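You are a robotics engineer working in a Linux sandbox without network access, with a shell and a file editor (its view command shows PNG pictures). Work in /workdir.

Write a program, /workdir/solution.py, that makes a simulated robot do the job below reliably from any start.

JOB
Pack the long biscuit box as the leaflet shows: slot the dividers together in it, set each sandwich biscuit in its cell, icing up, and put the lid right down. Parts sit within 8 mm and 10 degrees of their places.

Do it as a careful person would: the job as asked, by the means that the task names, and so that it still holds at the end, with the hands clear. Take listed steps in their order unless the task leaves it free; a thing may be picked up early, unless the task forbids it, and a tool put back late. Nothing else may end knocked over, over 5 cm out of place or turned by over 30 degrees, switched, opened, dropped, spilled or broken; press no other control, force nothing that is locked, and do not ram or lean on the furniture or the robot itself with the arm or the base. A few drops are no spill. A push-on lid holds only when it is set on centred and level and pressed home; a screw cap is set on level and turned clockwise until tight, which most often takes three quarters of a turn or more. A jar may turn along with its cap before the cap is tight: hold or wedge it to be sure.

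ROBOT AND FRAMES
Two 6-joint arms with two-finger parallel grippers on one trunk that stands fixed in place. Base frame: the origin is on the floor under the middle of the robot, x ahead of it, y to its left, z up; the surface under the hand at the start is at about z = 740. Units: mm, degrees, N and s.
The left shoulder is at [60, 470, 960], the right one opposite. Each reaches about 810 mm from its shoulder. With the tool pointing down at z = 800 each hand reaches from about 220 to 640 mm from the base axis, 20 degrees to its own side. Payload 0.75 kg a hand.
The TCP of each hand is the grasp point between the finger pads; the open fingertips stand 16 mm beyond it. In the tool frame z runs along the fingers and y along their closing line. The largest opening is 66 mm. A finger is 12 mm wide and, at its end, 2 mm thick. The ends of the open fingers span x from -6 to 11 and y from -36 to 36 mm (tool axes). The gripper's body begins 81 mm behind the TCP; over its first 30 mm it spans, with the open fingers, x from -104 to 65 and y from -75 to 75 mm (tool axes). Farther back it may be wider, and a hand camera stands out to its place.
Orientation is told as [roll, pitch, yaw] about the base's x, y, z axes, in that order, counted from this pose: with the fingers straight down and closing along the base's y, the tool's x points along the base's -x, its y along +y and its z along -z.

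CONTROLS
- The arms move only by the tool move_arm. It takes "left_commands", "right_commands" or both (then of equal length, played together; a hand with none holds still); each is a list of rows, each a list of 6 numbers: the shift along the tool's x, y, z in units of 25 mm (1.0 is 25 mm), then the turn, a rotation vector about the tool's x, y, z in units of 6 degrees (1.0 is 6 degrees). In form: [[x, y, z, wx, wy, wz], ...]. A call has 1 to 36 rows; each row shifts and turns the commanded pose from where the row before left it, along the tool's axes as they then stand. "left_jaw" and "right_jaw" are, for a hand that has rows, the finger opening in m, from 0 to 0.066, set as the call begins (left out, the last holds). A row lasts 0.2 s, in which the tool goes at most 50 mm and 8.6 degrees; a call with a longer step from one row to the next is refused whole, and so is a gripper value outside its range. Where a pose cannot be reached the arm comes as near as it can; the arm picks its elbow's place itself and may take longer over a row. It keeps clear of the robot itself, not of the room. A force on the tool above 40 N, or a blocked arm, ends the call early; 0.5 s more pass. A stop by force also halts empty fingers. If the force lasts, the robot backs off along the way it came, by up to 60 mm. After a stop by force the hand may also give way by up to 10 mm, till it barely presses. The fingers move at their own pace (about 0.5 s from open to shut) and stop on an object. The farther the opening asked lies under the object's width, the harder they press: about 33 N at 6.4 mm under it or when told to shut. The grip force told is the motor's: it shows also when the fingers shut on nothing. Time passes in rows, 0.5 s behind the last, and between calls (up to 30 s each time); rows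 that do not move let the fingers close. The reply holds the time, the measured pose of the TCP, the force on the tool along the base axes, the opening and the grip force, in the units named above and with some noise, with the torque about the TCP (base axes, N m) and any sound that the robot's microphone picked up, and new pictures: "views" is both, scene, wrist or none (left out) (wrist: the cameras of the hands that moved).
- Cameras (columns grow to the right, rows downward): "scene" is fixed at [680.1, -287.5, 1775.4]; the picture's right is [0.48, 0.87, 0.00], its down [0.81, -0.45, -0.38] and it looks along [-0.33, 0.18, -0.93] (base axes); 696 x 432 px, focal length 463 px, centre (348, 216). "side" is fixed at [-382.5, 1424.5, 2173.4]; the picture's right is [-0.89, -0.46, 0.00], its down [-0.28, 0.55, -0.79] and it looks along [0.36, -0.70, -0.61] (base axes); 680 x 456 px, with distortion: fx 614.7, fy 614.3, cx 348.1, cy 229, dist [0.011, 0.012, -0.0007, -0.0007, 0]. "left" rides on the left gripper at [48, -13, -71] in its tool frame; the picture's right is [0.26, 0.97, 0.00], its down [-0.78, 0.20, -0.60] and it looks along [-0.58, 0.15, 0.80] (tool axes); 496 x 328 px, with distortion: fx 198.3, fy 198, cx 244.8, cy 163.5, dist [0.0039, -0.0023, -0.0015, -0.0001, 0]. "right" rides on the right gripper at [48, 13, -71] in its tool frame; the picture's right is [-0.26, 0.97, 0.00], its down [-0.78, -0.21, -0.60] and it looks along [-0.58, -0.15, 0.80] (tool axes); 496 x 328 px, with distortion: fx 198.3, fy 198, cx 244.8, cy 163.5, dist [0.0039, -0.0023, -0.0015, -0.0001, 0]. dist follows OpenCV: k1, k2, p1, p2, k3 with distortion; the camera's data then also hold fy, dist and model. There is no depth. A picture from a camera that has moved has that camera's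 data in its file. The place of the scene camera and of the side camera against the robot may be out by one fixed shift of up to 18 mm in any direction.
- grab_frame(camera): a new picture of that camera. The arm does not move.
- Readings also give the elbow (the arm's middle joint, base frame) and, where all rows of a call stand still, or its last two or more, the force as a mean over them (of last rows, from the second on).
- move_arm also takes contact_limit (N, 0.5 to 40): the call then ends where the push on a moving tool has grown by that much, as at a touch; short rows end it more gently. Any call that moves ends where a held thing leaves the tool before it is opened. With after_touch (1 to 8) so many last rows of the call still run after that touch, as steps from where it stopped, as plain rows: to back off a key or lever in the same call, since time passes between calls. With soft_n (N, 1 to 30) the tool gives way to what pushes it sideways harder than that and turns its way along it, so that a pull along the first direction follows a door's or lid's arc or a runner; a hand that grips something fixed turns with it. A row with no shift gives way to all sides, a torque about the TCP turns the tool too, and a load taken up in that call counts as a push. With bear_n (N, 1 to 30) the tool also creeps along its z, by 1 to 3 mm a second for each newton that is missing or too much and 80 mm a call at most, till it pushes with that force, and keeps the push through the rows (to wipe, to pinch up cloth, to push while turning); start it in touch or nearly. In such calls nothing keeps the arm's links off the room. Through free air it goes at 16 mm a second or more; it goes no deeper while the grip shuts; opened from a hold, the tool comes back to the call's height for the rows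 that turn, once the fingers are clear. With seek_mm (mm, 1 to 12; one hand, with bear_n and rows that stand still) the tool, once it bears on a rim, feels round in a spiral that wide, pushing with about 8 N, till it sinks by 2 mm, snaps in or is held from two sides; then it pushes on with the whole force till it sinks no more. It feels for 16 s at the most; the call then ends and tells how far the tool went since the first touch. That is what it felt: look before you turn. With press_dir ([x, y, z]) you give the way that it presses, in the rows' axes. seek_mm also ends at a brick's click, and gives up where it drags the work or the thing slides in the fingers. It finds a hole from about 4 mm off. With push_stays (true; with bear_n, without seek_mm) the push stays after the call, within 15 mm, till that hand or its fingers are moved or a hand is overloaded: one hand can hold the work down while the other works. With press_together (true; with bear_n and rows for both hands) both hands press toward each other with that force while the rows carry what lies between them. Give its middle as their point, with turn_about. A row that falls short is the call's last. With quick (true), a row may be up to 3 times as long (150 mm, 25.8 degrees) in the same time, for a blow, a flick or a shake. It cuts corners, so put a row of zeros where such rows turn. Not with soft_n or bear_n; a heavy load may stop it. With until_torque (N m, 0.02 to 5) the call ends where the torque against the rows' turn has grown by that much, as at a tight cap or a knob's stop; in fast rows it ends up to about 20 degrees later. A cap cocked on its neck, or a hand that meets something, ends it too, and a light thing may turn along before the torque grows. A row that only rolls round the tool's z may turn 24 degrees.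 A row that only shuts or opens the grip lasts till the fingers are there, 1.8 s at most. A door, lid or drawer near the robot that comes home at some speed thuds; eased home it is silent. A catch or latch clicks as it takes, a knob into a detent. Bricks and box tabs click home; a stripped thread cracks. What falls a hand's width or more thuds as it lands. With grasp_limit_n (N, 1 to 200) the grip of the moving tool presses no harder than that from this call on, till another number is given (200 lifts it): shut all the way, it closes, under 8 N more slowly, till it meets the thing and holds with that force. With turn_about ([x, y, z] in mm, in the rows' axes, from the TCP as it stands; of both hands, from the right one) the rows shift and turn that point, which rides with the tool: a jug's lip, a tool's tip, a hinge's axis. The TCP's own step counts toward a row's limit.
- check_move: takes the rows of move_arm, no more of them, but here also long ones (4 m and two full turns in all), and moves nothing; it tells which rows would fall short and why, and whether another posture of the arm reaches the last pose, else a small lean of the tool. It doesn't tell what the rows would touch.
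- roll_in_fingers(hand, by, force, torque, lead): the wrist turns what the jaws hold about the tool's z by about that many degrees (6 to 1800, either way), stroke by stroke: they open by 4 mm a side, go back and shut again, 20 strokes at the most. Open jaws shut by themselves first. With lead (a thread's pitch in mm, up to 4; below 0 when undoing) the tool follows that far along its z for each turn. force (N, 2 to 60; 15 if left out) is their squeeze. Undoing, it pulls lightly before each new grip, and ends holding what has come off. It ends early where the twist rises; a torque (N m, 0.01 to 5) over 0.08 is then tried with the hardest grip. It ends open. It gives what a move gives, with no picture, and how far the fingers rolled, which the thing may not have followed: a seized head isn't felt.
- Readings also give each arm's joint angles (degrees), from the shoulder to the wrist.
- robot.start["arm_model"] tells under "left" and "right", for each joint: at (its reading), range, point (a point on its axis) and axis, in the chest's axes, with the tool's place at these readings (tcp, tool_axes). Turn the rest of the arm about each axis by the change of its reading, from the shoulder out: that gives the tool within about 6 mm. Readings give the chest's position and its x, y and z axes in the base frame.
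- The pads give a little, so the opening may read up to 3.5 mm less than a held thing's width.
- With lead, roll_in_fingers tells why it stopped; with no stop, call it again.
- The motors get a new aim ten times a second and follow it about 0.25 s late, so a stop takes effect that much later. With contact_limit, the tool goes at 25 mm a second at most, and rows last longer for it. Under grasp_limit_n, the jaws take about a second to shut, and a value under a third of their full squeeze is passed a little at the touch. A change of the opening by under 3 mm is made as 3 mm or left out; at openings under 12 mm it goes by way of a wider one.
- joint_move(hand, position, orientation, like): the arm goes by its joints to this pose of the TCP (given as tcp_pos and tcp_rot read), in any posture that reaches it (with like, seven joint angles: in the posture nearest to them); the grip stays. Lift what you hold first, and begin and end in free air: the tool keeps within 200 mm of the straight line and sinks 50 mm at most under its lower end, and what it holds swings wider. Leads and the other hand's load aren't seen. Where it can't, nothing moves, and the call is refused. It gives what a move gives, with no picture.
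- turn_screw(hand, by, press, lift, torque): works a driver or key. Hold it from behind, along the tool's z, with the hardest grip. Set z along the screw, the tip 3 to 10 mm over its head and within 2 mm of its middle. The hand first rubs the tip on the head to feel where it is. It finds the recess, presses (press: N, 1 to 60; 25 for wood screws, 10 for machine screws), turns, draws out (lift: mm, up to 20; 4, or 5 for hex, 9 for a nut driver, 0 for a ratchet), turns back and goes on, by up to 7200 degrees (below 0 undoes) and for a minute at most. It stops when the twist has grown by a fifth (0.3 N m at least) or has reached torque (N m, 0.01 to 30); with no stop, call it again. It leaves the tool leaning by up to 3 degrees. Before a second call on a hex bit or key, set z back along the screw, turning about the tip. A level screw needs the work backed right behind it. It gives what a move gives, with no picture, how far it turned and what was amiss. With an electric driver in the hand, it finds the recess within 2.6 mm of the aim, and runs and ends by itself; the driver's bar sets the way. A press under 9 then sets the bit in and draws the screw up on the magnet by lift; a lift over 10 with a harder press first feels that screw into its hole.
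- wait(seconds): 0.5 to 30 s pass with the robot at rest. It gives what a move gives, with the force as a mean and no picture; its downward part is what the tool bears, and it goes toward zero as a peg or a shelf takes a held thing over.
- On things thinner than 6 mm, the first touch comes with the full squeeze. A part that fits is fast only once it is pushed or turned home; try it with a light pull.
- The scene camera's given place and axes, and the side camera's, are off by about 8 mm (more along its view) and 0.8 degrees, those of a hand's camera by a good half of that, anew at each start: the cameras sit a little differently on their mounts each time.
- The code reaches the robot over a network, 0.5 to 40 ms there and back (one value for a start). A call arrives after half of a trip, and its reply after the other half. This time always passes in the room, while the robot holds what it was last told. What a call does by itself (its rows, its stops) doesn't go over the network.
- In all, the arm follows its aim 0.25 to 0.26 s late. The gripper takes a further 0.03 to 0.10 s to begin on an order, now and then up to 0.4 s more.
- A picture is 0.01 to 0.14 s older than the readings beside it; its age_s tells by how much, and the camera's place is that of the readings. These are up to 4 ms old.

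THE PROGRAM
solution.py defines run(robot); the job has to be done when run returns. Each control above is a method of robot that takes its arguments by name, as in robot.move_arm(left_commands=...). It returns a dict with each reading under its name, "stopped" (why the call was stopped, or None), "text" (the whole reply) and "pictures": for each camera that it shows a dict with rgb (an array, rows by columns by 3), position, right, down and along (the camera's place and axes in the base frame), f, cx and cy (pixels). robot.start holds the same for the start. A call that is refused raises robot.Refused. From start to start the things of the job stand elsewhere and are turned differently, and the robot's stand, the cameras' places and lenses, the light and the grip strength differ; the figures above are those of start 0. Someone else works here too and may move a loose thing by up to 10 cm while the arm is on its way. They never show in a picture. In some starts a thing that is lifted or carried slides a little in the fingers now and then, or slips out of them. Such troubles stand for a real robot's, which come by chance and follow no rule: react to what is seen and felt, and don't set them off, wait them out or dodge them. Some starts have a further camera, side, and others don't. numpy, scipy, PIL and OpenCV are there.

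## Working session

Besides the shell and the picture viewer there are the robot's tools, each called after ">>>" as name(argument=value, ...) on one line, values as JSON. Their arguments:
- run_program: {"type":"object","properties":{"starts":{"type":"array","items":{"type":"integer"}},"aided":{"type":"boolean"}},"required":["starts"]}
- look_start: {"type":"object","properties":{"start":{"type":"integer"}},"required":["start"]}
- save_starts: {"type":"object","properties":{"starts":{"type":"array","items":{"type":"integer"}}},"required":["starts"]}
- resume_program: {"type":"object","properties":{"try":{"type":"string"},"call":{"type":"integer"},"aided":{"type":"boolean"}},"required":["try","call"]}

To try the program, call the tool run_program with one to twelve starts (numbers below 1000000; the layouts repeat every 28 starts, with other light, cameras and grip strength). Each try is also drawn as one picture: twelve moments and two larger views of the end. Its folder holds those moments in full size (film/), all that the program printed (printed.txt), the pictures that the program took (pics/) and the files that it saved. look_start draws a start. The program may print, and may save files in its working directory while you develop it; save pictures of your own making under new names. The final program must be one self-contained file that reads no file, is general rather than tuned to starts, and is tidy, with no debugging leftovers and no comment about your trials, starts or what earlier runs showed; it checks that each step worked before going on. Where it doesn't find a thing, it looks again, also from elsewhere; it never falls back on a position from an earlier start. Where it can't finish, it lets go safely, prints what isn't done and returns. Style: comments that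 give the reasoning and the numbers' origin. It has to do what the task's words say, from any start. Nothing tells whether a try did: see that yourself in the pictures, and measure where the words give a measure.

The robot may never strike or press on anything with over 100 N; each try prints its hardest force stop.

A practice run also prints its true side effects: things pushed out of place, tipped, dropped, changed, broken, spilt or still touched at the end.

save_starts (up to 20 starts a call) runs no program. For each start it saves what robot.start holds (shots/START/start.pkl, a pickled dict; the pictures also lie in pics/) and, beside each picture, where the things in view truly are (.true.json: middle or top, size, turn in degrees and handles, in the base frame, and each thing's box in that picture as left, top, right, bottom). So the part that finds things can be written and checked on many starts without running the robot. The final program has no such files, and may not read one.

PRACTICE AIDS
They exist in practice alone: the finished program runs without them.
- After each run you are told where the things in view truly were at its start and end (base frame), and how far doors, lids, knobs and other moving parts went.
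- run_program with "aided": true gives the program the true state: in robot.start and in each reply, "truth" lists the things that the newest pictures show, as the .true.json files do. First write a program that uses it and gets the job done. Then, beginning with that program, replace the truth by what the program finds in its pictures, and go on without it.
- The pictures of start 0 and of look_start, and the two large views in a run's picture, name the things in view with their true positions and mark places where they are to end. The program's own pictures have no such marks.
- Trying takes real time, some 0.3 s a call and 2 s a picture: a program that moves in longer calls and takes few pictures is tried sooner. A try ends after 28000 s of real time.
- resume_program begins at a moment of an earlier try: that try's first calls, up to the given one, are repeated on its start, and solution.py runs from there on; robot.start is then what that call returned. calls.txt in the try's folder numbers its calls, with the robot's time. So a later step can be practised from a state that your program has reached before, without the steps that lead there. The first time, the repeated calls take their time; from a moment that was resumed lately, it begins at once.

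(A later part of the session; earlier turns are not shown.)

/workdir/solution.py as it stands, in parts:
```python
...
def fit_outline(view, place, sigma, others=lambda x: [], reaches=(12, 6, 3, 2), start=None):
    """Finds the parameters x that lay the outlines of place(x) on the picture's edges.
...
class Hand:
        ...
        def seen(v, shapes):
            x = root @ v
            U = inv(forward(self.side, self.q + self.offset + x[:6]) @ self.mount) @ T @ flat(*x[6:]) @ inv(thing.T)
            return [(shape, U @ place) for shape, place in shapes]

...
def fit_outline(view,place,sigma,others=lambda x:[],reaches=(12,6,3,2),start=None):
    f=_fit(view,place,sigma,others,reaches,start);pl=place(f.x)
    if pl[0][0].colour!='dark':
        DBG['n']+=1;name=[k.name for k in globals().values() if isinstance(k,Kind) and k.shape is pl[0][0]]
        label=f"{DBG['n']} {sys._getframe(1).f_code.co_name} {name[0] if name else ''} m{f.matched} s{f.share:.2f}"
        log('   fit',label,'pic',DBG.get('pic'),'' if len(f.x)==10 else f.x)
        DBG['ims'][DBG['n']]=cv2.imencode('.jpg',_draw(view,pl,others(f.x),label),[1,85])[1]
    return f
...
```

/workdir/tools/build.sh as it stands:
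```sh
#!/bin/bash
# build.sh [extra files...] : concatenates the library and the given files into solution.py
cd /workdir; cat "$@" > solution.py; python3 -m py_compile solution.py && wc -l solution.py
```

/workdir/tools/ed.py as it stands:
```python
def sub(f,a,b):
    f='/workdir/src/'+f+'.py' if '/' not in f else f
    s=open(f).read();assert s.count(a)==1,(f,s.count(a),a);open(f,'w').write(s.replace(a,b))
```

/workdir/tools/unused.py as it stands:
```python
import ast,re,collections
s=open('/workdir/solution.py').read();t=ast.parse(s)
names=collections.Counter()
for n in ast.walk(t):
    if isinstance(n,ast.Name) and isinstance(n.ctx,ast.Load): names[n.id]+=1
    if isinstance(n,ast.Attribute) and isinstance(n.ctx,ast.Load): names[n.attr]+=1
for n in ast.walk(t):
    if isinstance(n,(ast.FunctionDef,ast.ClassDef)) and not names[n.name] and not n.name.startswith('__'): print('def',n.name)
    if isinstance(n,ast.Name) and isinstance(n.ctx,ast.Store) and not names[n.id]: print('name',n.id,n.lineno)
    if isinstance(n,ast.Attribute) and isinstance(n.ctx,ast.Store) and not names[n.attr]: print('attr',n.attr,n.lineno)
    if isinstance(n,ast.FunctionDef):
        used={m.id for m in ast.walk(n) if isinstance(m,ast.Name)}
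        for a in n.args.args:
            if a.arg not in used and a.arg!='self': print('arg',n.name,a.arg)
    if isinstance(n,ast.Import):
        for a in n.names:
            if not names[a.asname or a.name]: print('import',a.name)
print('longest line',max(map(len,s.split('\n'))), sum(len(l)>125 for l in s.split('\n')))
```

View /tmp/lids071.png

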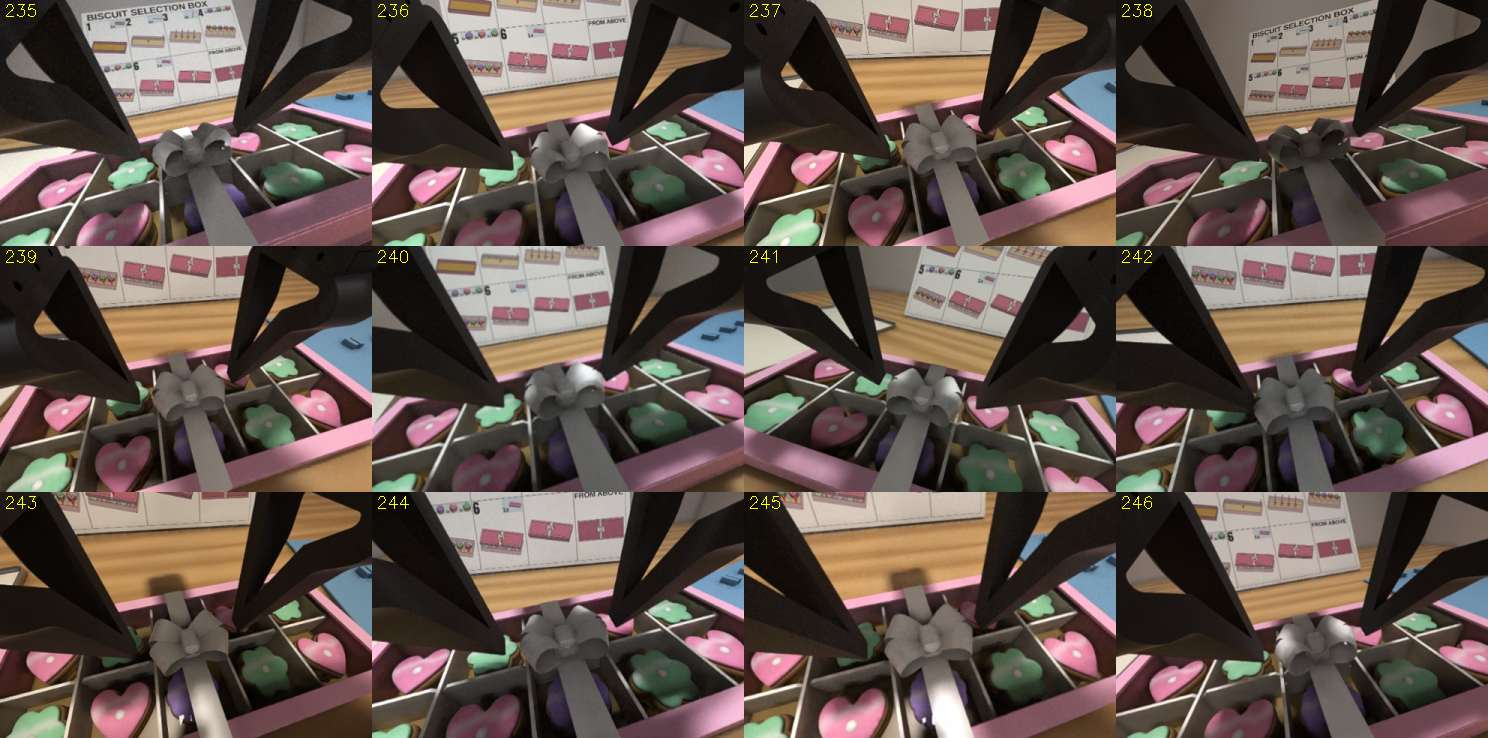

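>>> run_program(starts=[247,248,249,250,251,252,253,254,255,256,257,258])

```text
start 247: the program ran to its end; ended at 1102 s after 654 calls; force stops 0; side effects: none; picture: runs/073_start247/film.png
truly, at the start (base frame, mm): long biscuit box middle [426.0, -170.0, 757.0], turned -100.0 degrees; long divider middle [373.0, -557.0, 759.0], turned -97.0 degrees; short divider middle [528.0, -404.0, 759.0], turned 7.0 degrees; short divider middle [534.0, -453.0, 759.0], turned 7.0 degrees; short divider middle [540.0, -503.0, 759.0], turned 7.0 degrees; short divider middle [545.0, -553.0, 759.0], turned 7.0 degrees; heart sandwich biscuit middle [427.0, 63.0, 754.0], turned -94.0 degrees; flower sandwich biscuit middle [371.0, 200.0, 754.0], turned -94.0 degrees; round sandwich biscuit middle [564.0, 119.0, 754.0], turned -94.0 degrees; heart sandwich biscuit middle [437.0, 195.0, 754.0], turned -94.0 degrees; flower sandwich biscuit middle [493.0, 58.0, 754.0], turned -94.0 degrees; flower sandwich biscuit middle [366.0, 134.0, 754.0], turned -94.0 degrees; heart sandwich biscuit middle [503.0, 190.0, 754.0], turned -94.0 degrees; round sandwich biscuit middle [559.0, 54.0, 754.0], turned -94.0 degrees; flower sandwich biscuit middle [432.0, 129.0, 754.0], turned -94.0 degrees; heart sandwich biscuit middle [361.0, 68.0, 754.0], turned -94.0 degrees
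truly, at the end (base frame, mm): long biscuit box middle [432.0, -168.0, 757.0], turned -100.0 degrees; long divider middle [432.0, -169.0, 757.0], turned 80.0 degrees; short divider middle [418.0, -246.0, 757.0], turned -10.0 degrees; short divider middle [437.0, -143.0, 757.0], turned -10.0 degrees; short divider middle [427.0, -194.0, 757.0], turned -10.0 degrees; short divider middle [445.0, -92.0, 757.0], turned -12.0 degrees; heart sandwich biscuit middle [447.0, -225.0, 754.0], turned -98.0 degrees; flower sandwich biscuit middle [464.0, -124.0, 754.0], turned -100.0 degrees; round sandwich biscuit middle [458.0, -174.0, 754.0], turned -100.0 degrees; heart sandwich biscuit middle [387.0, -266.0, 754.0], turned -99.0 degrees; flower sandwich biscuit middle [425.0, -64.0, 754.0], turned -101.0 degrees; flower sandwich biscuit middle [398.0, -215.0, 754.0], turned -99.0 degrees; heart sandwich biscuit middle [415.0, -113.0, 754.0], turned -101.0 degrees; round sandwich biscuit middle [408.0, -164.0, 754.0], turned -99.0 degrees; flower sandwich biscuit middle [438.0, -274.0, 754.0], turned -100.0 degrees; heart sandwich biscuit middle [474.0, -70.0, 754.0], turned -98.0 degrees
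Trouble: the right arm can't reach [494.  51. 774.].
Trouble: the flower has been moved.
The box is packed and its lid is down.

start 248: the program ran to its end; ended at 1169 s after 702 calls; force stops 0; side effects: none; picture: runs/073_start248/film.png
truly, at the start (base frame, mm): long biscuit box middle [428.0, -60.0, 757.0], turned -79.0 degrees; long divider middle [377.0, -368.0, 759.0], turned -96.0 degrees; short divider middle [515.0, -308.0, 759.0], turned -6.0 degrees; short divider middle [509.0, -358.0, 759.0], turned -6.0 degrees; short divider middle [504.0, -407.0, 759.0], turned -6.0 degrees; short divider middle [498.0, -457.0, 759.0], turned -6.0 degrees; heart sandwich biscuit middle [468.0, 159.0, 754.0], turned -89.0 degrees; flower sandwich biscuit middle [400.0, 290.0, 754.0], turned -89.0 degrees; round sandwich biscuit middle [599.0, 226.0, 754.0], turned -89.0 degrees; heart sandwich biscuit middle [466.0, 291.0, 754.0], turned -89.0 degrees; flower sandwich biscuit middle [534.0, 159.0, 754.0], turned -89.0 degrees; flower sandwich biscuit middle [401.0, 224.0, 754.0], turned -89.0 degrees; heart sandwich biscuit middle [532.0, 291.0, 754.0], turned -89.0 degrees; round sandwich biscuit middle [600.0, 160.0, 754.0], turned -89.0 degrees; flower sandwich biscuit middle [467.0, 224.0, 754.0], turned -89.0 degrees; heart sandwich biscuit middle [402.0, 158.0, 754.0], turned -89.0 degrees
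truly, at the end (base frame, mm): long biscuit box middle [432.0, -53.0, 757.0], turned -78.0 degrees; long divider middle [433.0, -53.0, 757.0], turned -78.0 degrees; short divider middle [448.0, -129.0, 757.0], turned 12.0 degrees; short divider middle [417.0, 24.0, 757.0], turned 9.0 degrees; short divider middle [438.0, -78.0, 757.0], turned 11.0 degrees; short divider middle [427.0, -27.0, 757.0], turned 12.0 degrees; heart sandwich biscuit middle [395.0, -6.0, 754.0], turned -80.0 degrees; flower sandwich biscuit middle [478.0, -149.0, 754.0], turned -78.0 degrees; round sandwich biscuit middle [458.0, -47.0, 754.0], turned -78.0 degrees; heart sandwich biscuit middle [467.0, -100.0, 754.0], turned -79.0 degrees; flower sandwich biscuit middle [417.0, -109.0, 754.0], turned -78.0 degrees; flower sandwich biscuit middle [385.0, 44.0, 754.0], turned -78.0 degrees; heart sandwich biscuit middle [437.0, 57.0, 754.0], turned -76.0 degrees; round sandwich biscuit middle [405.0, -57.0, 754.0], turned -78.0 degrees; flower sandwich biscuit middle [447.0, 4.0, 754.0], turned -79.0 degrees; heart sandwich biscuit middle [427.0, -162.0, 754.0], turned -79.0 degrees
Trouble: the heart isn't where it was.
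The box is packed and its lid is down.

start 249: the program ran to its end; ended at 908 s after 545 calls; force stops 0; side effects: none; picture: runs/073_start249/film.png
truly, at the start (base frame, mm): long biscuit box middle [357.0, -115.0, 757.0], turned -94.0 degrees; long divider middle [366.0, -447.0, 759.0], turned 105.0 degrees; short divider middle [504.0, -373.0, 759.0], turned 2.0 degrees; short divider middle [506.0, -423.0, 759.0], turned 2.0 degrees; short divider middle [508.0, -473.0, 759.0], turned 2.0 degrees; short divider middle [510.0, -523.0, 759.0], turned 2.0 degrees; heart sandwich biscuit middle [399.0, 127.0, 754.0], turned -93.0 degrees; flower sandwich biscuit middle [340.0, 262.0, 754.0], turned -93.0 degrees; round sandwich biscuit middle [534.0, 187.0, 754.0], turned -93.0 degrees; heart sandwich biscuit middle [406.0, 259.0, 754.0], turned -93.0 degrees; flower sandwich biscuit middle [465.0, 124.0, 754.0], turned -93.0 degrees; flower sandwich biscuit middle [336.0, 197.0, 754.0], turned -93.0 degrees; heart sandwich biscuit middle [472.0, 256.0, 754.0], turned -93.0 degrees; round sandwich biscuit middle [531.0, 121.0, 754.0], turned -93.0 degrees; flower sandwich biscuit middle [402.0, 193.0, 754.0], turned -93.0 degrees; heart sandwich biscuit middle [333.0, 131.0, 754.0], turned -93.0 degrees
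truly, at the end (base frame, mm): long biscuit box middle [362.0, -103.0, 757.0], turned -94.0 degrees; long divider middle [363.0, -102.0, 757.0], turned -94.0 degrees; short divider middle [361.0, -128.0, 757.0], turned -3.0 degrees; short divider middle [357.0, -180.0, 757.0], turned -7.0 degrees; short divider middle [368.0, -25.0, 757.0], turned -4.0 degrees; short divider middle [365.0, -76.0, 757.0], turned 0.0 degrees; heart sandwich biscuit middle [329.0, -202.0, 754.0], turned -92.0 degrees; flower sandwich biscuit middle [379.0, -209.0, 754.0], turned -94.0 degrees; round sandwich biscuit middle [388.0, -104.0, 754.0], turned -93.0 degrees; heart sandwich biscuit middle [393.0, -2.0, 754.0], turned -95.0 degrees; flower sandwich biscuit middle [390.0, -53.0, 754.0], turned -94.0 degrees; flower sandwich biscuit middle [342.0, 4.0, 754.0], turned -92.0 degrees; heart sandwich biscuit middle [339.0, -48.0, 754.0], turned -95.0 degrees; round sandwich biscuit middle [339.0, -103.0, 754.0], turned -93.0 degrees; flower sandwich biscuit middle [331.0, -153.0, 754.0], turned -94.0 degrees; heart sandwich biscuit middle [382.0, -157.0, 754.0], turned -94.0 degrees
The box is packed and its lid is down.

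start 250: the program ran to its end; ended at 1124 s after 655 calls; force stops 0; side effects: none; picture: runs/073_start250/film.png
truly, at the start (base frame, mm): long biscuit box middle [411.0, -118.0, 757.0], turned -109.0 degrees; long divider middle [400.0, -470.0, 759.0], turned 89.0 degrees; short divider middle [548.0, -374.0, 759.0], turned -4.0 degrees; short divider middle [544.0, -424.0, 759.0], turned -4.0 degrees; short divider middle [541.0, -474.0, 759.0], turned -4.0 degrees; short divider middle [537.0, -524.0, 759.0], turned -4.0 degrees; heart sandwich biscuit middle [475.0, 120.0, 754.0], turned -73.0 degrees; flower sandwich biscuit middle [374.0, 227.0, 754.0], turned -73.0 degrees; round sandwich biscuit middle [583.0, 221.0, 754.0], turned -73.0 degrees; heart sandwich biscuit middle [437.0, 246.0, 754.0], turned -73.0 degrees; flower sandwich biscuit middle [539.0, 139.0, 754.0], turned -73.0 degrees; flower sandwich biscuit middle [393.0, 164.0, 754.0], turned -73.0 degrees; heart sandwich biscuit middle [501.0, 265.0, 754.0], turned -73.0 degrees; round sandwich biscuit middle [602.0, 158.0, 754.0], turned -73.0 degrees; flower sandwich biscuit middle [456.0, 183.0, 754.0], turned -73.0 degrees; heart sandwich biscuit middle [412.0, 101.0, 754.0], turned -73.0 degrees
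truly, at the end (base frame, mm): long biscuit box middle [412.0, -114.0, 757.0], turned -109.0 degrees; long divider middle [413.0, -113.0, 757.0], turned 71.0 degrees; short divider middle [388.0, -187.0, 757.0], turned -20.0 degrees; short divider middle [405.0, -137.0, 757.0], turned -19.0 degrees; short divider middle [438.0, -39.0, 757.0], turned -21.0 degrees; short divider middle [421.0, -89.0, 757.0], turned -20.0 degrees; heart sandwich biscuit middle [402.0, -53.0, 754.0], turned -109.0 degrees; flower sandwich biscuit middle [418.0, -8.0, 754.0], turned -109.0 degrees; round sandwich biscuit middle [436.0, -122.0, 754.0], turned -109.0 degrees; heart sandwich biscuit middle [354.0, -202.0, 754.0], turned -109.0 degrees; flower sandwich biscuit middle [401.0, -221.0, 754.0], turned -109.0 degrees; flower sandwich biscuit middle [369.0, -154.0, 754.0], turned -108.0 degrees; heart sandwich biscuit middle [419.0, -170.0, 754.0], turned -109.0 degrees; round sandwich biscuit middle [390.0, -105.0, 754.0], turned -105.0 degrees; flower sandwich biscuit middle [452.0, -73.0, 754.0], turned -109.0 degrees; heart sandwich biscuit middle [470.0, -22.0, 754.0], turned -108.0 degrees
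Trouble: the round biscuit isn't where it was.
The box is packed and its lid is down.

start 251: the program ran to its end; ended at 1086 s after 651 calls; force stops 0; side effects: none; picture: runs/073_start251/film.png
truly, at the start (base frame, mm): long biscuit box middle [361.0, -107.0, 757.0], turned -93.0 degrees; long divider middle [342.0, -412.0, 759.0], turned -89.0 degrees; short divider middle [470.0, -334.0, 759.0], turned 1.0 degrees; short divider middle [471.0, -384.0, 759.0], turned 1.0 degrees; short divider middle [472.0, -434.0, 759.0], turned 1.0 degrees; short divider middle [473.0, -484.0, 759.0], turned 1.0 degrees; heart sandwich biscuit middle [385.0, 103.0, 754.0], turned -87.0 degrees; flower sandwich biscuit middle [311.0, 231.0, 754.0], turned -87.0 degrees; round sandwich biscuit middle [513.0, 176.0, 754.0], turned -87.0 degrees; heart sandwich biscuit middle [377.0, 234.0, 754.0], turned -87.0 degrees; flower sandwich biscuit middle [451.0, 106.0, 754.0], turned -87.0 degrees; flower sandwich biscuit middle [315.0, 165.0, 754.0], turned -87.0 degrees; heart sandwich biscuit middle [443.0, 238.0, 754.0], turned -87.0 degrees; round sandwich biscuit middle [517.0, 110.0, 754.0], turned -87.0 degrees; flower sandwich biscuit middle [381.0, 168.0, 754.0], turned -87.0 degrees; heart sandwich biscuit middle [319.0, 99.0, 754.0], turned -87.0 degrees
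truly, at the end (base frame, mm): long biscuit box middle [360.0, -100.0, 757.0], turned -92.0 degrees; long divider middle [361.0, -100.0, 757.0], turned -93.0 degrees; short divider middle [357.0, -178.0, 757.0], turned -3.0 degrees; short divider middle [362.0, -74.0, 757.0], turned -2.0 degrees; short divider middle [359.0, -126.0, 757.0], turned -3.0 degrees; short divider middle [364.0, -22.0, 757.0], turned -2.0 degrees; heart sandwich biscuit middle [330.0, -203.0, 754.0], turned -92.0 degrees; flower sandwich biscuit middle [380.0, -204.0, 754.0], turned -93.0 degrees; round sandwich biscuit middle [335.0, -98.0, 754.0], turned -92.0 degrees; heart sandwich biscuit middle [336.0, -47.0, 754.0], turned -94.0 degrees; flower sandwich biscuit middle [331.0, -151.0, 754.0], turned -92.0 degrees; flower sandwich biscuit middle [340.0, 4.0, 754.0], turned -93.0 degrees; heart sandwich biscuit middle [392.0, 3.0, 754.0], turned -92.0 degrees; round sandwich biscuit middle [387.0, -100.0, 754.0], turned -92.0 degrees; flower sandwich biscuit middle [388.0, -48.0, 754.0], turned -94.0 degrees; heart sandwich biscuit middle [381.0, -154.0, 754.0], turned -92.0 degrees
Trouble: the flower has caught on a wall.
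The box is packed and its lid is down.

start 252: the program ran to its end; ended at 895 s after 542 calls; force stops 0; side effects: none; picture: runs/073_start252/film.png
truly, at the start (base frame, mm): long biscuit box middle [369.0, -132.0, 757.0], turned -98.0 degrees; long divider middle [331.0, -439.0, 759.0], turned -90.0 degrees; short divider middle [460.0, -364.0, 759.0], turned 0.0 degrees; short divider middle [461.0, -414.0, 759.0], turned 0.0 degrees; short divider middle [461.0, -464.0, 759.0], turned 0.0 degrees; short divider middle [461.0, -514.0, 759.0], turned 0.0 degrees; heart sandwich biscuit middle [370.0, 106.0, 754.0], turned -93.0 degrees; flower sandwich biscuit middle [311.0, 242.0, 754.0], turned -93.0 degrees; round sandwich biscuit middle [505.0, 165.0, 754.0], turned -93.0 degrees; heart sandwich biscuit middle [377.0, 238.0, 754.0], turned -93.0 degrees; flower sandwich biscuit middle [436.0, 103.0, 754.0], turned -93.0 degrees; flower sandwich biscuit middle [308.0, 176.0, 754.0], turned -93.0 degrees; heart sandwich biscuit middle [443.0, 234.0, 754.0], turned -93.0 degrees; round sandwich biscuit middle [502.0, 99.0, 754.0], turned -93.0 degrees; flower sandwich biscuit middle [374.0, 172.0, 754.0], turned -93.0 degrees; heart sandwich biscuit middle [304.0, 110.0, 754.0], turned -93.0 degrees
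truly, at the end (base frame, mm): long biscuit box middle [376.0, -121.0, 757.0], turned -98.0 degrees; long divider middle [375.0, -120.0, 757.0], turned -98.0 degrees; short divider middle [364.0, -198.0, 757.0], turned -9.0 degrees; short divider middle [371.0, -146.0, 757.0], turned -9.0 degrees; short divider middle [379.0, -95.0, 757.0], turned -8.0 degrees; short divider middle [386.0, -43.0, 757.0], turned -12.0 degrees; heart sandwich biscuit middle [390.0, -178.0, 754.0], turned -98.0 degrees; flower sandwich biscuit middle [387.0, -227.0, 754.0], turned -97.0 degrees; round sandwich biscuit middle [403.0, -125.0, 754.0], turned -99.0 degrees; heart sandwich biscuit middle [356.0, -65.0, 754.0], turned -99.0 degrees; flower sandwich biscuit middle [343.0, -168.0, 754.0], turned -98.0 degrees; flower sandwich biscuit middle [363.0, -16.0, 754.0], turned -99.0 degrees; heart sandwich biscuit middle [336.0, -218.0, 754.0], turned -98.0 degrees; round sandwich biscuit middle [351.0, -118.0, 754.0], turned -98.0 degrees; flower sandwich biscuit middle [409.0, -75.0, 754.0], turned -98.0 degrees; heart sandwich biscuit middle [415.0, -23.0, 754.0], turned -96.0 degrees
The box is packed and its lid is down.

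start 253: the program ran to its end; ended at 1014 s after 604 calls; force stops 0; side effects: none; picture: runs/073_start253/film.png
truly, at the start (base frame, mm): long biscuit box middle [410.0, -16.0, 757.0], turned -71.0 degrees; long divider middle [389.0, -333.0, 759.0], turned -101.0 degrees; short divider middle [531.0, -284.0, 759.0], turned -11.0 degrees; short divider middle [521.0, -333.0, 759.0], turned -11.0 degrees; short divider middle [512.0, -382.0, 759.0], turned -11.0 degrees; short divider middle [502.0, -431.0, 759.0], turned -11.0 degrees; heart sandwich biscuit middle [460.0, 229.0, 754.0], turned -90.0 degrees; flower sandwich biscuit middle [395.0, 361.0, 754.0], turned -90.0 degrees; round sandwich biscuit middle [592.0, 294.0, 754.0], turned -90.0 degrees; heart sandwich biscuit middle [461.0, 361.0, 754.0], turned -90.0 degrees; flower sandwich biscuit middle [526.0, 228.0, 754.0], turned -90.0 degrees; flower sandwich biscuit middle [394.0, 295.0, 754.0], turned -90.0 degrees; heart sandwich biscuit middle [527.0, 361.0, 754.0], turned -90.0 degrees; round sandwich biscuit middle [592.0, 228.0, 754.0], turned -90.0 degrees; flower sandwich biscuit middle [460.0, 295.0, 754.0], turned -90.0 degrees; heart sandwich biscuit middle [394.0, 229.0, 754.0], turned -90.0 degrees
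truly, at the end (base frame, mm): long biscuit box middle [412.0, -9.0, 757.0], turned -70.0 degrees; long divider middle [413.0, -8.0, 757.0], turned -70.0 degrees; short divider middle [439.0, -81.0, 757.0], turned 20.0 degrees; short divider middle [386.0, 65.0, 757.0], turned 20.0 degrees; short divider middle [404.0, 16.0, 757.0], turned 20.0 degrees; short divider middle [422.0, -32.0, 757.0], turned 22.0 degrees; heart sandwich biscuit middle [369.0, 31.0, 754.0], turned -72.0 degrees; flower sandwich biscuit middle [418.0, 50.0, 754.0], turned -70.0 degrees; round sandwich biscuit middle [438.0, 0.0, 754.0], turned -70.0 degrees; heart sandwich biscuit middle [401.0, 98.0, 754.0], turned -69.0 degrees; flower sandwich biscuit middle [406.0, -67.0, 754.0], turned -69.0 degrees; flower sandwich biscuit middle [351.0, 81.0, 754.0], turned -69.0 degrees; heart sandwich biscuit middle [454.0, -48.0, 754.0], turned -71.0 degrees; round sandwich biscuit middle [387.0, -18.0, 754.0], turned -69.0 degrees; flower sandwich biscuit middle [473.0, -95.0, 754.0], turned -69.0 degrees; heart sandwich biscuit middle [424.0, -115.0, 754.0], turned -70.0 degrees
Trouble: the round biscuit isn't where it was.
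The box is packed and its lid is down.

start 254: the program ran to its end; ended at 1011 s after 601 calls; force stops 0; side effects: none; picture: runs/073_start254/film.png
truly, at the start (base frame, mm): long biscuit box middle [365.0, -78.0, 757.0], turned -106.0 degrees; long divider middle [337.0, -412.0, 759.0], turned -78.0 degrees; short divider middle [449.0, -313.0, 759.0], turned 12.0 degrees; short divider middle [459.0, -362.0, 759.0], turned 12.0 degrees; short divider middle [469.0, -411.0, 759.0], turned 12.0 degrees; short divider middle [479.0, -460.0, 759.0], turned 12.0 degrees; heart sandwich biscuit middle [383.0, 164.0, 754.0], turned -91.0 degrees; flower sandwich biscuit middle [321.0, 297.0, 754.0], turned -91.0 degrees; round sandwich biscuit middle [517.0, 226.0, 754.0], turned -91.0 degrees; heart sandwich biscuit middle [387.0, 296.0, 754.0], turned -91.0 degrees; flower sandwich biscuit middle [449.0, 162.0, 754.0], turned -91.0 degrees; flower sandwich biscuit middle [319.0, 231.0, 754.0], turned -91.0 degrees; heart sandwich biscuit middle [453.0, 294.0, 754.0], turned -91.0 degrees; round sandwich biscuit middle [515.0, 160.0, 754.0], turned -91.0 degrees; flower sandwich biscuit middle [385.0, 230.0, 754.0], turned -91.0 degrees; heart sandwich biscuit middle [317.0, 165.0, 754.0], turned -91.0 degrees
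truly, at the end (base frame, mm): long biscuit box middle [367.0, -74.0, 757.0], turned -108.0 degrees; long divider middle [367.0, -74.0, 757.0], turned -108.0 degrees; short divider middle [359.0, -98.0, 757.0], turned -20.0 degrees; short divider middle [343.0, -148.0, 757.0], turned -20.0 degrees; short divider middle [390.0, 1.0, 757.0], turned -17.0 degrees; short divider middle [375.0, -49.0, 757.0], turned -17.0 degrees; heart sandwich biscuit middle [357.0, -16.0, 754.0], turned -108.0 degrees; flower sandwich biscuit middle [359.0, -179.0, 754.0], turned -108.0 degrees; round sandwich biscuit middle [392.0, -80.0, 754.0], turned -106.0 degrees; heart sandwich biscuit middle [418.0, 17.0, 754.0], turned -108.0 degrees; flower sandwich biscuit middle [325.0, -113.0, 754.0], turned -108.0 degrees; flower sandwich biscuit middle [373.0, 31.0, 754.0], turned -108.0 degrees; heart sandwich biscuit middle [373.0, -133.0, 754.0], turned -109.0 degrees; round sandwich biscuit middle [339.0, -64.0, 754.0], turned -108.0 degrees; flower sandwich biscuit middle [404.0, -31.0, 754.0], turned -108.0 degrees; heart sandwich biscuit middle [309.0, -164.0, 754.0], turned -108.0 degrees
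Trouble: the flower isn't where it was.
The box is packed and its lid is down.

start 255: the program ran to its end; ended at 1545 s after 998 calls; force stops 0; side effects: none; picture: runs/073_start255/film.png
truly, at the start (base frame, mm): long biscuit box middle [392.0, -104.0, 757.0], turned -89.0 degrees; long divider middle [340.0, -449.0, 759.0], turned -76.0 degrees; short divider middle [448.0, -345.0, 759.0], turned 14.0 degrees; short divider middle [460.0, -394.0, 759.0], turned 14.0 degrees; short divider middle [472.0, -443.0, 759.0], turned 14.0 degrees; short divider middle [484.0, -491.0, 759.0], turned 14.0 degrees; heart sandwich biscuit middle [388.0, 105.0, 754.0], turned -86.0 degrees; flower sandwich biscuit middle [312.0, 232.0, 754.0], turned -86.0 degrees; round sandwich biscuit middle [515.0, 181.0, 754.0], turned -86.0 degrees; heart sandwich biscuit middle [378.0, 237.0, 754.0], turned -86.0 degrees; flower sandwich biscuit middle [454.0, 110.0, 754.0], turned -86.0 degrees; flower sandwich biscuit middle [317.0, 166.0, 754.0], turned -86.0 degrees; heart sandwich biscuit middle [444.0, 242.0, 754.0], turned -86.0 degrees; round sandwich biscuit middle [519.0, 115.0, 754.0], turned -86.0 degrees; flower sandwich biscuit middle [383.0, 171.0, 754.0], turned -86.0 degrees; heart sandwich biscuit middle [322.0, 101.0, 754.0], turned -86.0 degrees
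truly, at the end (base frame, mm): long biscuit box middle [395.0, -97.0, 757.0], turned -89.0 degrees; long divider middle [396.0, -96.0, 757.0], turned 91.0 degrees; short divider middle [395.0, -70.0, 757.0], turned 0.0 degrees; short divider middle [397.0, -174.0, 757.0], turned 2.0 degrees; short divider middle [396.0, -123.0, 757.0], turned 1.0 degrees; short divider middle [394.0, -19.0, 757.0], turned -2.0 degrees; heart sandwich biscuit middle [421.0, -150.0, 754.0], turned -87.0 degrees; flower sandwich biscuit middle [423.0, -198.0, 754.0], turned -89.0 degrees; round sandwich biscuit middle [424.0, -97.0, 754.0], turned -88.0 degrees; heart sandwich biscuit middle [371.0, -199.0, 754.0], turned -89.0 degrees; flower sandwich biscuit middle [419.0, -45.0, 754.0], turned -89.0 degrees; flower sandwich biscuit middle [371.0, -149.0, 754.0], turned -89.0 degrees; heart sandwich biscuit middle [366.0, -46.0, 754.0], turned -89.0 degrees; round sandwich biscuit middle [371.0, -98.0, 754.0], turned -89.0 degrees; flower sandwich biscuit middle [366.0, 5.0, 754.0], turned -88.0 degrees; heart sandwich biscuit middle [419.0, 6.0, 754.0], turned -87.0 degrees
Trouble: the heart isn't where it was.
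The box is packed and its lid is down.

start 256: the program ran to its end; ended at 1124 s after 671 calls; force stops 0; side effects: none; picture: runs/073_start256/film.png
truly, at the start (base frame, mm): long biscuit box middle [445.0, -66.0, 757.0], turned -95.0 degrees; long divider middle [424.0, -367.0, 759.0], turned -90.0 degrees; short divider middle [554.0, -293.0, 759.0], turned 0.0 degrees; short divider middle [554.0, -343.0, 759.0], turned 0.0 degrees; short divider middle [553.0, -393.0, 759.0], turned 0.0 degrees; short divider middle [553.0, -443.0, 759.0], turned 0.0 degrees; heart sandwich biscuit middle [457.0, 153.0, 754.0], turned -94.0 degrees; flower sandwich biscuit middle [400.0, 289.0, 754.0], turned -94.0 degrees; round sandwich biscuit middle [593.0, 210.0, 754.0], turned -94.0 degrees; heart sandwich biscuit middle [465.0, 285.0, 754.0], turned -94.0 degrees; flower sandwich biscuit middle [523.0, 149.0, 754.0], turned -94.0 degrees; flower sandwich biscuit middle [395.0, 223.0, 754.0], turned -94.0 degrees; heart sandwich biscuit middle [531.0, 280.0, 754.0], turned -94.0 degrees; round sandwich biscuit middle [589.0, 144.0, 754.0], turned -94.0 degrees; flower sandwich biscuit middle [461.0, 219.0, 754.0], turned -94.0 degrees; heart sandwich biscuit middle [391.0, 157.0, 754.0], turned -94.0 degrees
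truly, at the end (base frame, mm): long biscuit box middle [449.0, -61.0, 757.0], turned -96.0 degrees; long divider middle [448.0, -61.0, 757.0], turned -96.0 degrees; short divider middle [440.0, -139.0, 757.0], turned -7.0 degrees; short divider middle [445.0, -87.0, 757.0], turned -7.0 degrees; short divider middle [457.0, 16.0, 757.0], turned -7.0 degrees; short divider middle [451.0, -35.0, 757.0], turned -5.0 degrees; heart sandwich biscuit middle [428.0, -6.0, 754.0], turned -97.0 degrees; flower sandwich biscuit middle [463.0, -167.0, 754.0], turned -96.0 degrees; round sandwich biscuit middle [477.0, -67.0, 754.0], turned -97.0 degrees; heart sandwich biscuit middle [483.0, 41.0, 754.0], turned -97.0 degrees; flower sandwich biscuit middle [480.0, -13.0, 754.0], turned -97.0 degrees; flower sandwich biscuit middle [433.0, 44.0, 754.0], turned -96.0 degrees; heart sandwich biscuit middle [469.0, -117.0, 754.0], turned -96.0 degrees; round sandwich biscuit middle [422.0, -59.0, 754.0], turned -95.0 degrees; flower sandwich biscuit middle [416.0, -109.0, 754.0], turned -97.0 degrees; heart sandwich biscuit middle [410.0, -161.0, 754.0], turned -95.0 degrees
Trouble: the heart isn't where it was.
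The box is packed and its lid is down.

start 257: the program ran to its end; ended at 1312 s after 771 calls; force stops 0; side effects: none; picture: runs/073_start257/film.png
truly, at the start (base frame, mm): long biscuit box middle [469.0, -163.0, 757.0], turned -92.0 degrees; long divider middle [420.0, -496.0, 759.0], turned 111.0 degrees; short divider middle [583.0, -382.0, 759.0], turned 4.0 degrees; short divider middle [586.0, -432.0, 759.0], turned 4.0 degrees; short divider middle [590.0, -482.0, 759.0], turned 4.0 degrees; short divider middle [593.0, -532.0, 759.0], turned 4.0 degrees; heart sandwich biscuit middle [514.0, 57.0, 754.0], turned -86.0 degrees; flower sandwich biscuit middle [438.0, 184.0, 754.0], turned -86.0 degrees; round sandwich biscuit middle [641.0, 133.0, 754.0], turned -86.0 degrees; heart sandwich biscuit middle [504.0, 189.0, 754.0], turned -86.0 degrees; flower sandwich biscuit middle [580.0, 62.0, 754.0], turned -86.0 degrees; flower sandwich biscuit middle [443.0, 118.0, 754.0], turned -86.0 degrees; heart sandwich biscuit middle [570.0, 194.0, 754.0], turned -86.0 degrees; round sandwich biscuit middle [646.0, 67.0, 754.0], turned -86.0 degrees; flower sandwich biscuit middle [509.0, 123.0, 754.0], turned -86.0 degrees; heart sandwich biscuit middle [448.0, 52.0, 754.0], turned -86.0 degrees
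truly, at the end (base frame, mm): long biscuit box middle [471.0, -161.0, 757.0], turned -92.0 degrees; long divider middle [470.0, -161.0, 757.0], turned -92.0 degrees; short divider middle [468.0, -239.0, 757.0], turned -2.0 degrees; short divider middle [470.0, -187.0, 757.0], turned -2.0 degrees; short divider middle [471.0, -134.0, 757.0], turned -1.0 degrees; short divider middle [473.0, -83.0, 757.0], turned -2.0 degrees; heart sandwich biscuit middle [441.0, -263.0, 754.0], turned -91.0 degrees; flower sandwich biscuit middle [499.0, -110.0, 754.0], turned -92.0 degrees; round sandwich biscuit middle [498.0, -161.0, 754.0], turned -91.0 degrees; heart sandwich biscuit middle [446.0, -109.0, 754.0], turned -92.0 degrees; flower sandwich biscuit middle [492.0, -264.0, 754.0], turned -92.0 degrees; flower sandwich biscuit middle [444.0, -211.0, 754.0], turned -91.0 degrees; heart sandwich biscuit middle [493.0, -215.0, 754.0], turned -92.0 degrees; round sandwich biscuit middle [445.0, -161.0, 754.0], turned -92.0 degrees; flower sandwich biscuit middle [448.0, -57.0, 754.0], turned -92.0 degrees; heart sandwich biscuit middle [499.0, -59.0, 754.0], turned -90.0 degrees
The box is packed and its lid is down.

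start 258: the program ran to its end; ended at 1141 s after 700 calls; force stops 0; side effects: none; picture: runs/073_start258/film.png
truly, at the start (base frame, mm): long biscuit box middle [365.0, -124.0, 757.0], turned -101.0 degrees; long divider middle [337.0, -433.0, 759.0], turned -91.0 degrees; short divider middle [468.0, -360.0, 759.0], turned -1.0 degrees; short divider middle [467.0, -410.0, 759.0], turned -1.0 degrees; short divider middle [467.0, -460.0, 759.0], turned -1.0 degrees; short divider middle [466.0, -510.0, 759.0], turned -1.0 degrees; heart sandwich biscuit middle [357.0, 143.0, 754.0], turned -104.0 degrees; flower sandwich biscuit middle [325.0, 286.0, 754.0], turned -104.0 degrees; round sandwich biscuit middle [501.0, 175.0, 754.0], turned -104.0 degrees; heart sandwich biscuit middle [389.0, 271.0, 754.0], turned -104.0 degrees; flower sandwich biscuit middle [421.0, 127.0, 754.0], turned -104.0 degrees; flower sandwich biscuit middle [309.0, 222.0, 754.0], turned -104.0 degrees; heart sandwich biscuit middle [453.0, 255.0, 754.0], turned -104.0 degrees; round sandwich biscuit middle [485.0, 111.0, 754.0], turned -104.0 degrees; flower sandwich biscuit middle [373.0, 207.0, 754.0], turned -104.0 degrees; heart sandwich biscuit middle [293.0, 158.0, 754.0], turned -104.0 degrees
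truly, at the end (base frame, mm): long biscuit box middle [368.0, -116.0, 757.0], turned -102.0 degrees; long divider middle [368.0, -116.0, 757.0], turned -102.0 degrees; short divider middle [352.0, -192.0, 757.0], turned -11.0 degrees; short divider middle [363.0, -142.0, 757.0], turned -12.0 degrees; short divider middle [373.0, -91.0, 757.0], turned -13.0 degrees; short divider middle [385.0, -40.0, 757.0], turned -15.0 degrees; heart sandwich biscuit middle [351.0, -57.0, 754.0], turned -103.0 degrees; flower sandwich biscuit middle [371.0, -222.0, 754.0], turned -102.0 degrees; round sandwich biscuit middle [392.0, -123.0, 754.0], turned -98.0 degrees; heart sandwich biscuit middle [382.0, -170.0, 754.0], turned -104.0 degrees; flower sandwich biscuit middle [402.0, -69.0, 754.0], turned -103.0 degrees; flower sandwich biscuit middle [329.0, -162.0, 754.0], turned -101.0 degrees; heart sandwich biscuit middle [417.0, -22.0, 754.0], turned -103.0 degrees; round sandwich biscuit middle [341.0, -106.0, 754.0], turned -102.0 degrees; flower sandwich biscuit middle [364.0, -10.0, 754.0], turned -102.0 degrees; heart sandwich biscuit middle [319.0, -212.0, 754.0], turned -102.0 degrees
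Trouble: the heart isn't where it was.
The box is packed and its lid is down.
```

```bash
cd /workdir && tools/build.sh src/*.py && cp -r src src_v073; for r in runs/073_start*; do echo -n "$r "; grep "MEASURED lid" $r/log.txt | tail -1; done; grep -c "SOUND" runs/073*/log.txt | tr '\n' ' '; echo; grep -h SOUND runs/07[03]*/log.txt | cut -c1-140 | head; echo; grep -n -i "debug\|pickle\|open(\|truth\|start [0-9]\|trial\|earlier run\|TODO" solution.py; python3 tools/unused.py | grep -v "name _"; grep -v "^ *fit" runs/073_start247/log.txt | grep -B8 -A10 "can't reach" | cut -c1-120
```

```text
1665 solution.py
runs/073_start247    MEASURED lid [2.2 1.4 1.0] yaw 0.02 tilt -0.02 -0.10
runs/073_start248    MEASURED lid [-0.1 0.3 0.5] yaw -0.05 tilt 0.16 -0.38
runs/073_start249    MEASURED lid [1.4 2.0 1.1] yaw 0.10 tilt 0.13 -0.05
runs/073_start250    MEASURED lid [0.5 0.9 0.7] yaw 0.22 tilt 0.02 -0.37
runs/073_start251    MEASURED lid [1.6 1.4 0.9] yaw 0.09 tilt -0.20 0.07
runs/073_start252    MEASURED lid [0.8 1.1 0.8] yaw -0.01 tilt 0.04 0.01
runs/073_start253    MEASURED lid [-0.7 -0.3 1.5] yaw -0.16 tilt 0.16 -0.23
runs/073_start254    MEASURED lid [0.4 -4.3 0.7] yaw -0.01 tilt -0.14 -0.44
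runs/073_start255    MEASURED lid [1.6 1.3 0.2] yaw 0.39 tilt 0.04 -0.57
runs/073_start256    MEASURED lid [-1.3 0.5 1.1] yaw 0.41 tilt -0.02 0.43
runs/073_start257    MEASURED lid [1.7 0.9 1.5] yaw 0.31 tilt -0.25 -0.23
runs/073_start258    MEASURED lid [0.4 1.2 0.3] yaw 0.03 tilt -0.13 -0.21
runs/073_start247/log.txt:0 runs/073_start248/log.txt:0 runs/073_start249/log.txt:0 runs/073_start250/log.txt:0 runs/073_start251/log.txt:0 runs/073_start252/log.txt:0 runs/073_start253/log.txt:0 runs/073_start254/log.txt:0 runs/073_start255/log.txt:0 runs/073_start256/log.txt:0 runs/073_start257/log.txt:0 runs/073_start258/log.txt:0 

828:                trial = fit_outline(self.view, lambda v: seen(v, matched), np.ones(10), covers, reaches,
830:                fit = trial if fit is None or trial.share > fit.share + 0.05 else fit
arg fetch_lid kind
def run
longest line 119 0
      mv r by [6.51 7.37 2.68] err [-1.36  0.28 -1.38] str 594 sag [-0.   -1.24 -0.49 -0.01 -0.25  0.09]
look 45 right t=349.1 open 66.0 sq 0.2 [500.5 54.4 788.8] yaw 24.75 tilt 0.03 -27.88
      -> flower [499.3 53.2 744.0] yaw -5.46 tilt 0.00 0.00 off [-0.86 -0.34  0.03  0.72  0.9  -1.96]
      mv r by [  1.53  -0.11 -14.97] err [ 0.82  1.18 -0.6 ] str 595 sag [-0.01 -1.44 -0.12 -0.   -0.39  0.07]
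      mv r by [-0.82 -1.18  0.6 ] err [-0.58  1.1   0.71] str 595 sag [-0.02 -1.32 -0.35 -0.04 -0.17  0.06]
      mv r by [ 0.58 -1.1  -0.71] err [-1.71 -0.92 -3.15] str 595 sag [-0.02 -1.24 -0.66 -0.08 -0.01  0.02]
      mv r by [1.71 0.92 3.15] err [-0.63  1.37 -1.81] str 595 sag [-0.04 -1.32 -0.61 -0.14  0.06  0.04]
      mv r by [ 0.63 -1.37  1.81] err [-0.09 -0.24  1.19] str 595 sag [-0.04 -1.22 -0.74 -0.1   0.12  0.05]
TROUBLE the right arm can't reach [494.  51. 774.]
      mv r by [ 0.    0.   13.46] err [1.38 1.09 5.56] str 595 sag [-0.04 -1.22 -0.74 -0.1   0.12  0.05]
      mv r by [-219.45  -55.46  122.63] err [ 1.13 -0.19  1.09] str 549 sag [-0.05 -1.18 -0.76  0.01  0.15  0.04]
look 46 right t=364.1 open 66.0 sq 0.0 [284.2 -0.6 918.6] yaw -0.05 tilt 0.02 -0.06
      mv r by [  35.84 -439.36   22.72] err [0.53 0.28 2.17] str 329 sag [ 0.   -1.12 -0.68 -0.08  0.08  0.11]
      mv l by [ -16.22 -420.17  -25.76] err [ 0.03  0.61 -2.11] str 549 sag [ 0.03 -1.07 -0.72 -0.04  0.06 -0.03]
look 47 left t=370.8 open 66.0 sq 0.0 [285.0 1.0 912.8] yaw -0.22 tilt 0.38 -0.08
      mv l by [  88.12  188.46 -124.96] err [ 1.41 -0.58  0.25] str 397 sag [-0.   -1.12 -0.59  0.01 -0.03  0.01]
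look 48 left t=375.7 open 66.0 sq 0.1 [374.9 187.9 788.1] yaw -35.73 tilt -0.10 -6.91
      -> flower [376.2 193.2 743.9] yaw -3.84 tilt 0.00 0.00 off [-1.09 -0.26  0.45  0.1  -3.21 -1.17]
      mv l by [  2.13   4.94 -16.69] err [ 1.29  0.14 -0.68] str 397 sag [-0.04 -1.19 -0.53  0.01 -0.03 -0.08]
```

```bash
cd /workdir && python3 - <<'E'
exec(open('/workdir/tools/ed.py').read())
sub('60_control','''                trial = fit_outline(self.view, lambda v: seen(v, matched), np.ones(10), covers, reaches,
                                    np.linalg.solve(root, along * np.eye(10)[7]))
                fit = trial if fit is None or trial.share > fit.share + 0.05 else fit
''','''                anew = fit_outline(self.view, lambda v: seen(v, matched), np.ones(10), covers, reaches,
                                   np.linalg.solve(root, along * np.eye(10)[7]))
                fit = anew if fit is None or anew.share > fit.share + 0.05 else fit
''')
E
tools/build.sh src/*.py && grep -c "DBG\|pickle" solution.py; md5sum solution.py; tail -25 solution.py
```

```text
1665 solution.py
0
e4b7a686e6c9289ed4093bc90d8e10ea  solution.py
        confirm(table, hand, checked)


def run(robot):
    table = Table(robot)
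    troubles = in_a_row = 0
    while undone(table) and in_a_row < 6 and troubles < 20:
        try:
            # After two failures a new grip may help, but a divider wouldn't stand up again.
            if in_a_row in (2, 4) and undone(table)[0][0] not in CARD_GRIPS:
                table.put_back()
            if table.box is None:
                table.get_bearings()
            pack(table, *undone(table)[0])
            in_a_row = 0
        except (Trouble, robot.Refused) as trouble:
            print(f"Trouble: {trouble}.")
            troubles, in_a_row = troubles + 1, in_a_row + 1
    for finish in (table.put_back, lambda: table.park(table.right), lambda: table.park(table.left)):
        try:
            finish()
        except (Trouble, robot.Refused) as trouble:
            print(f"Trouble: {trouble}.")
    left_out = ", ".join(kind.name for kind, _ in undone(table))
    print(f"Not done. Still to be packed: {left_out}." if left_out else "The box is packed and its lid is down.")
```

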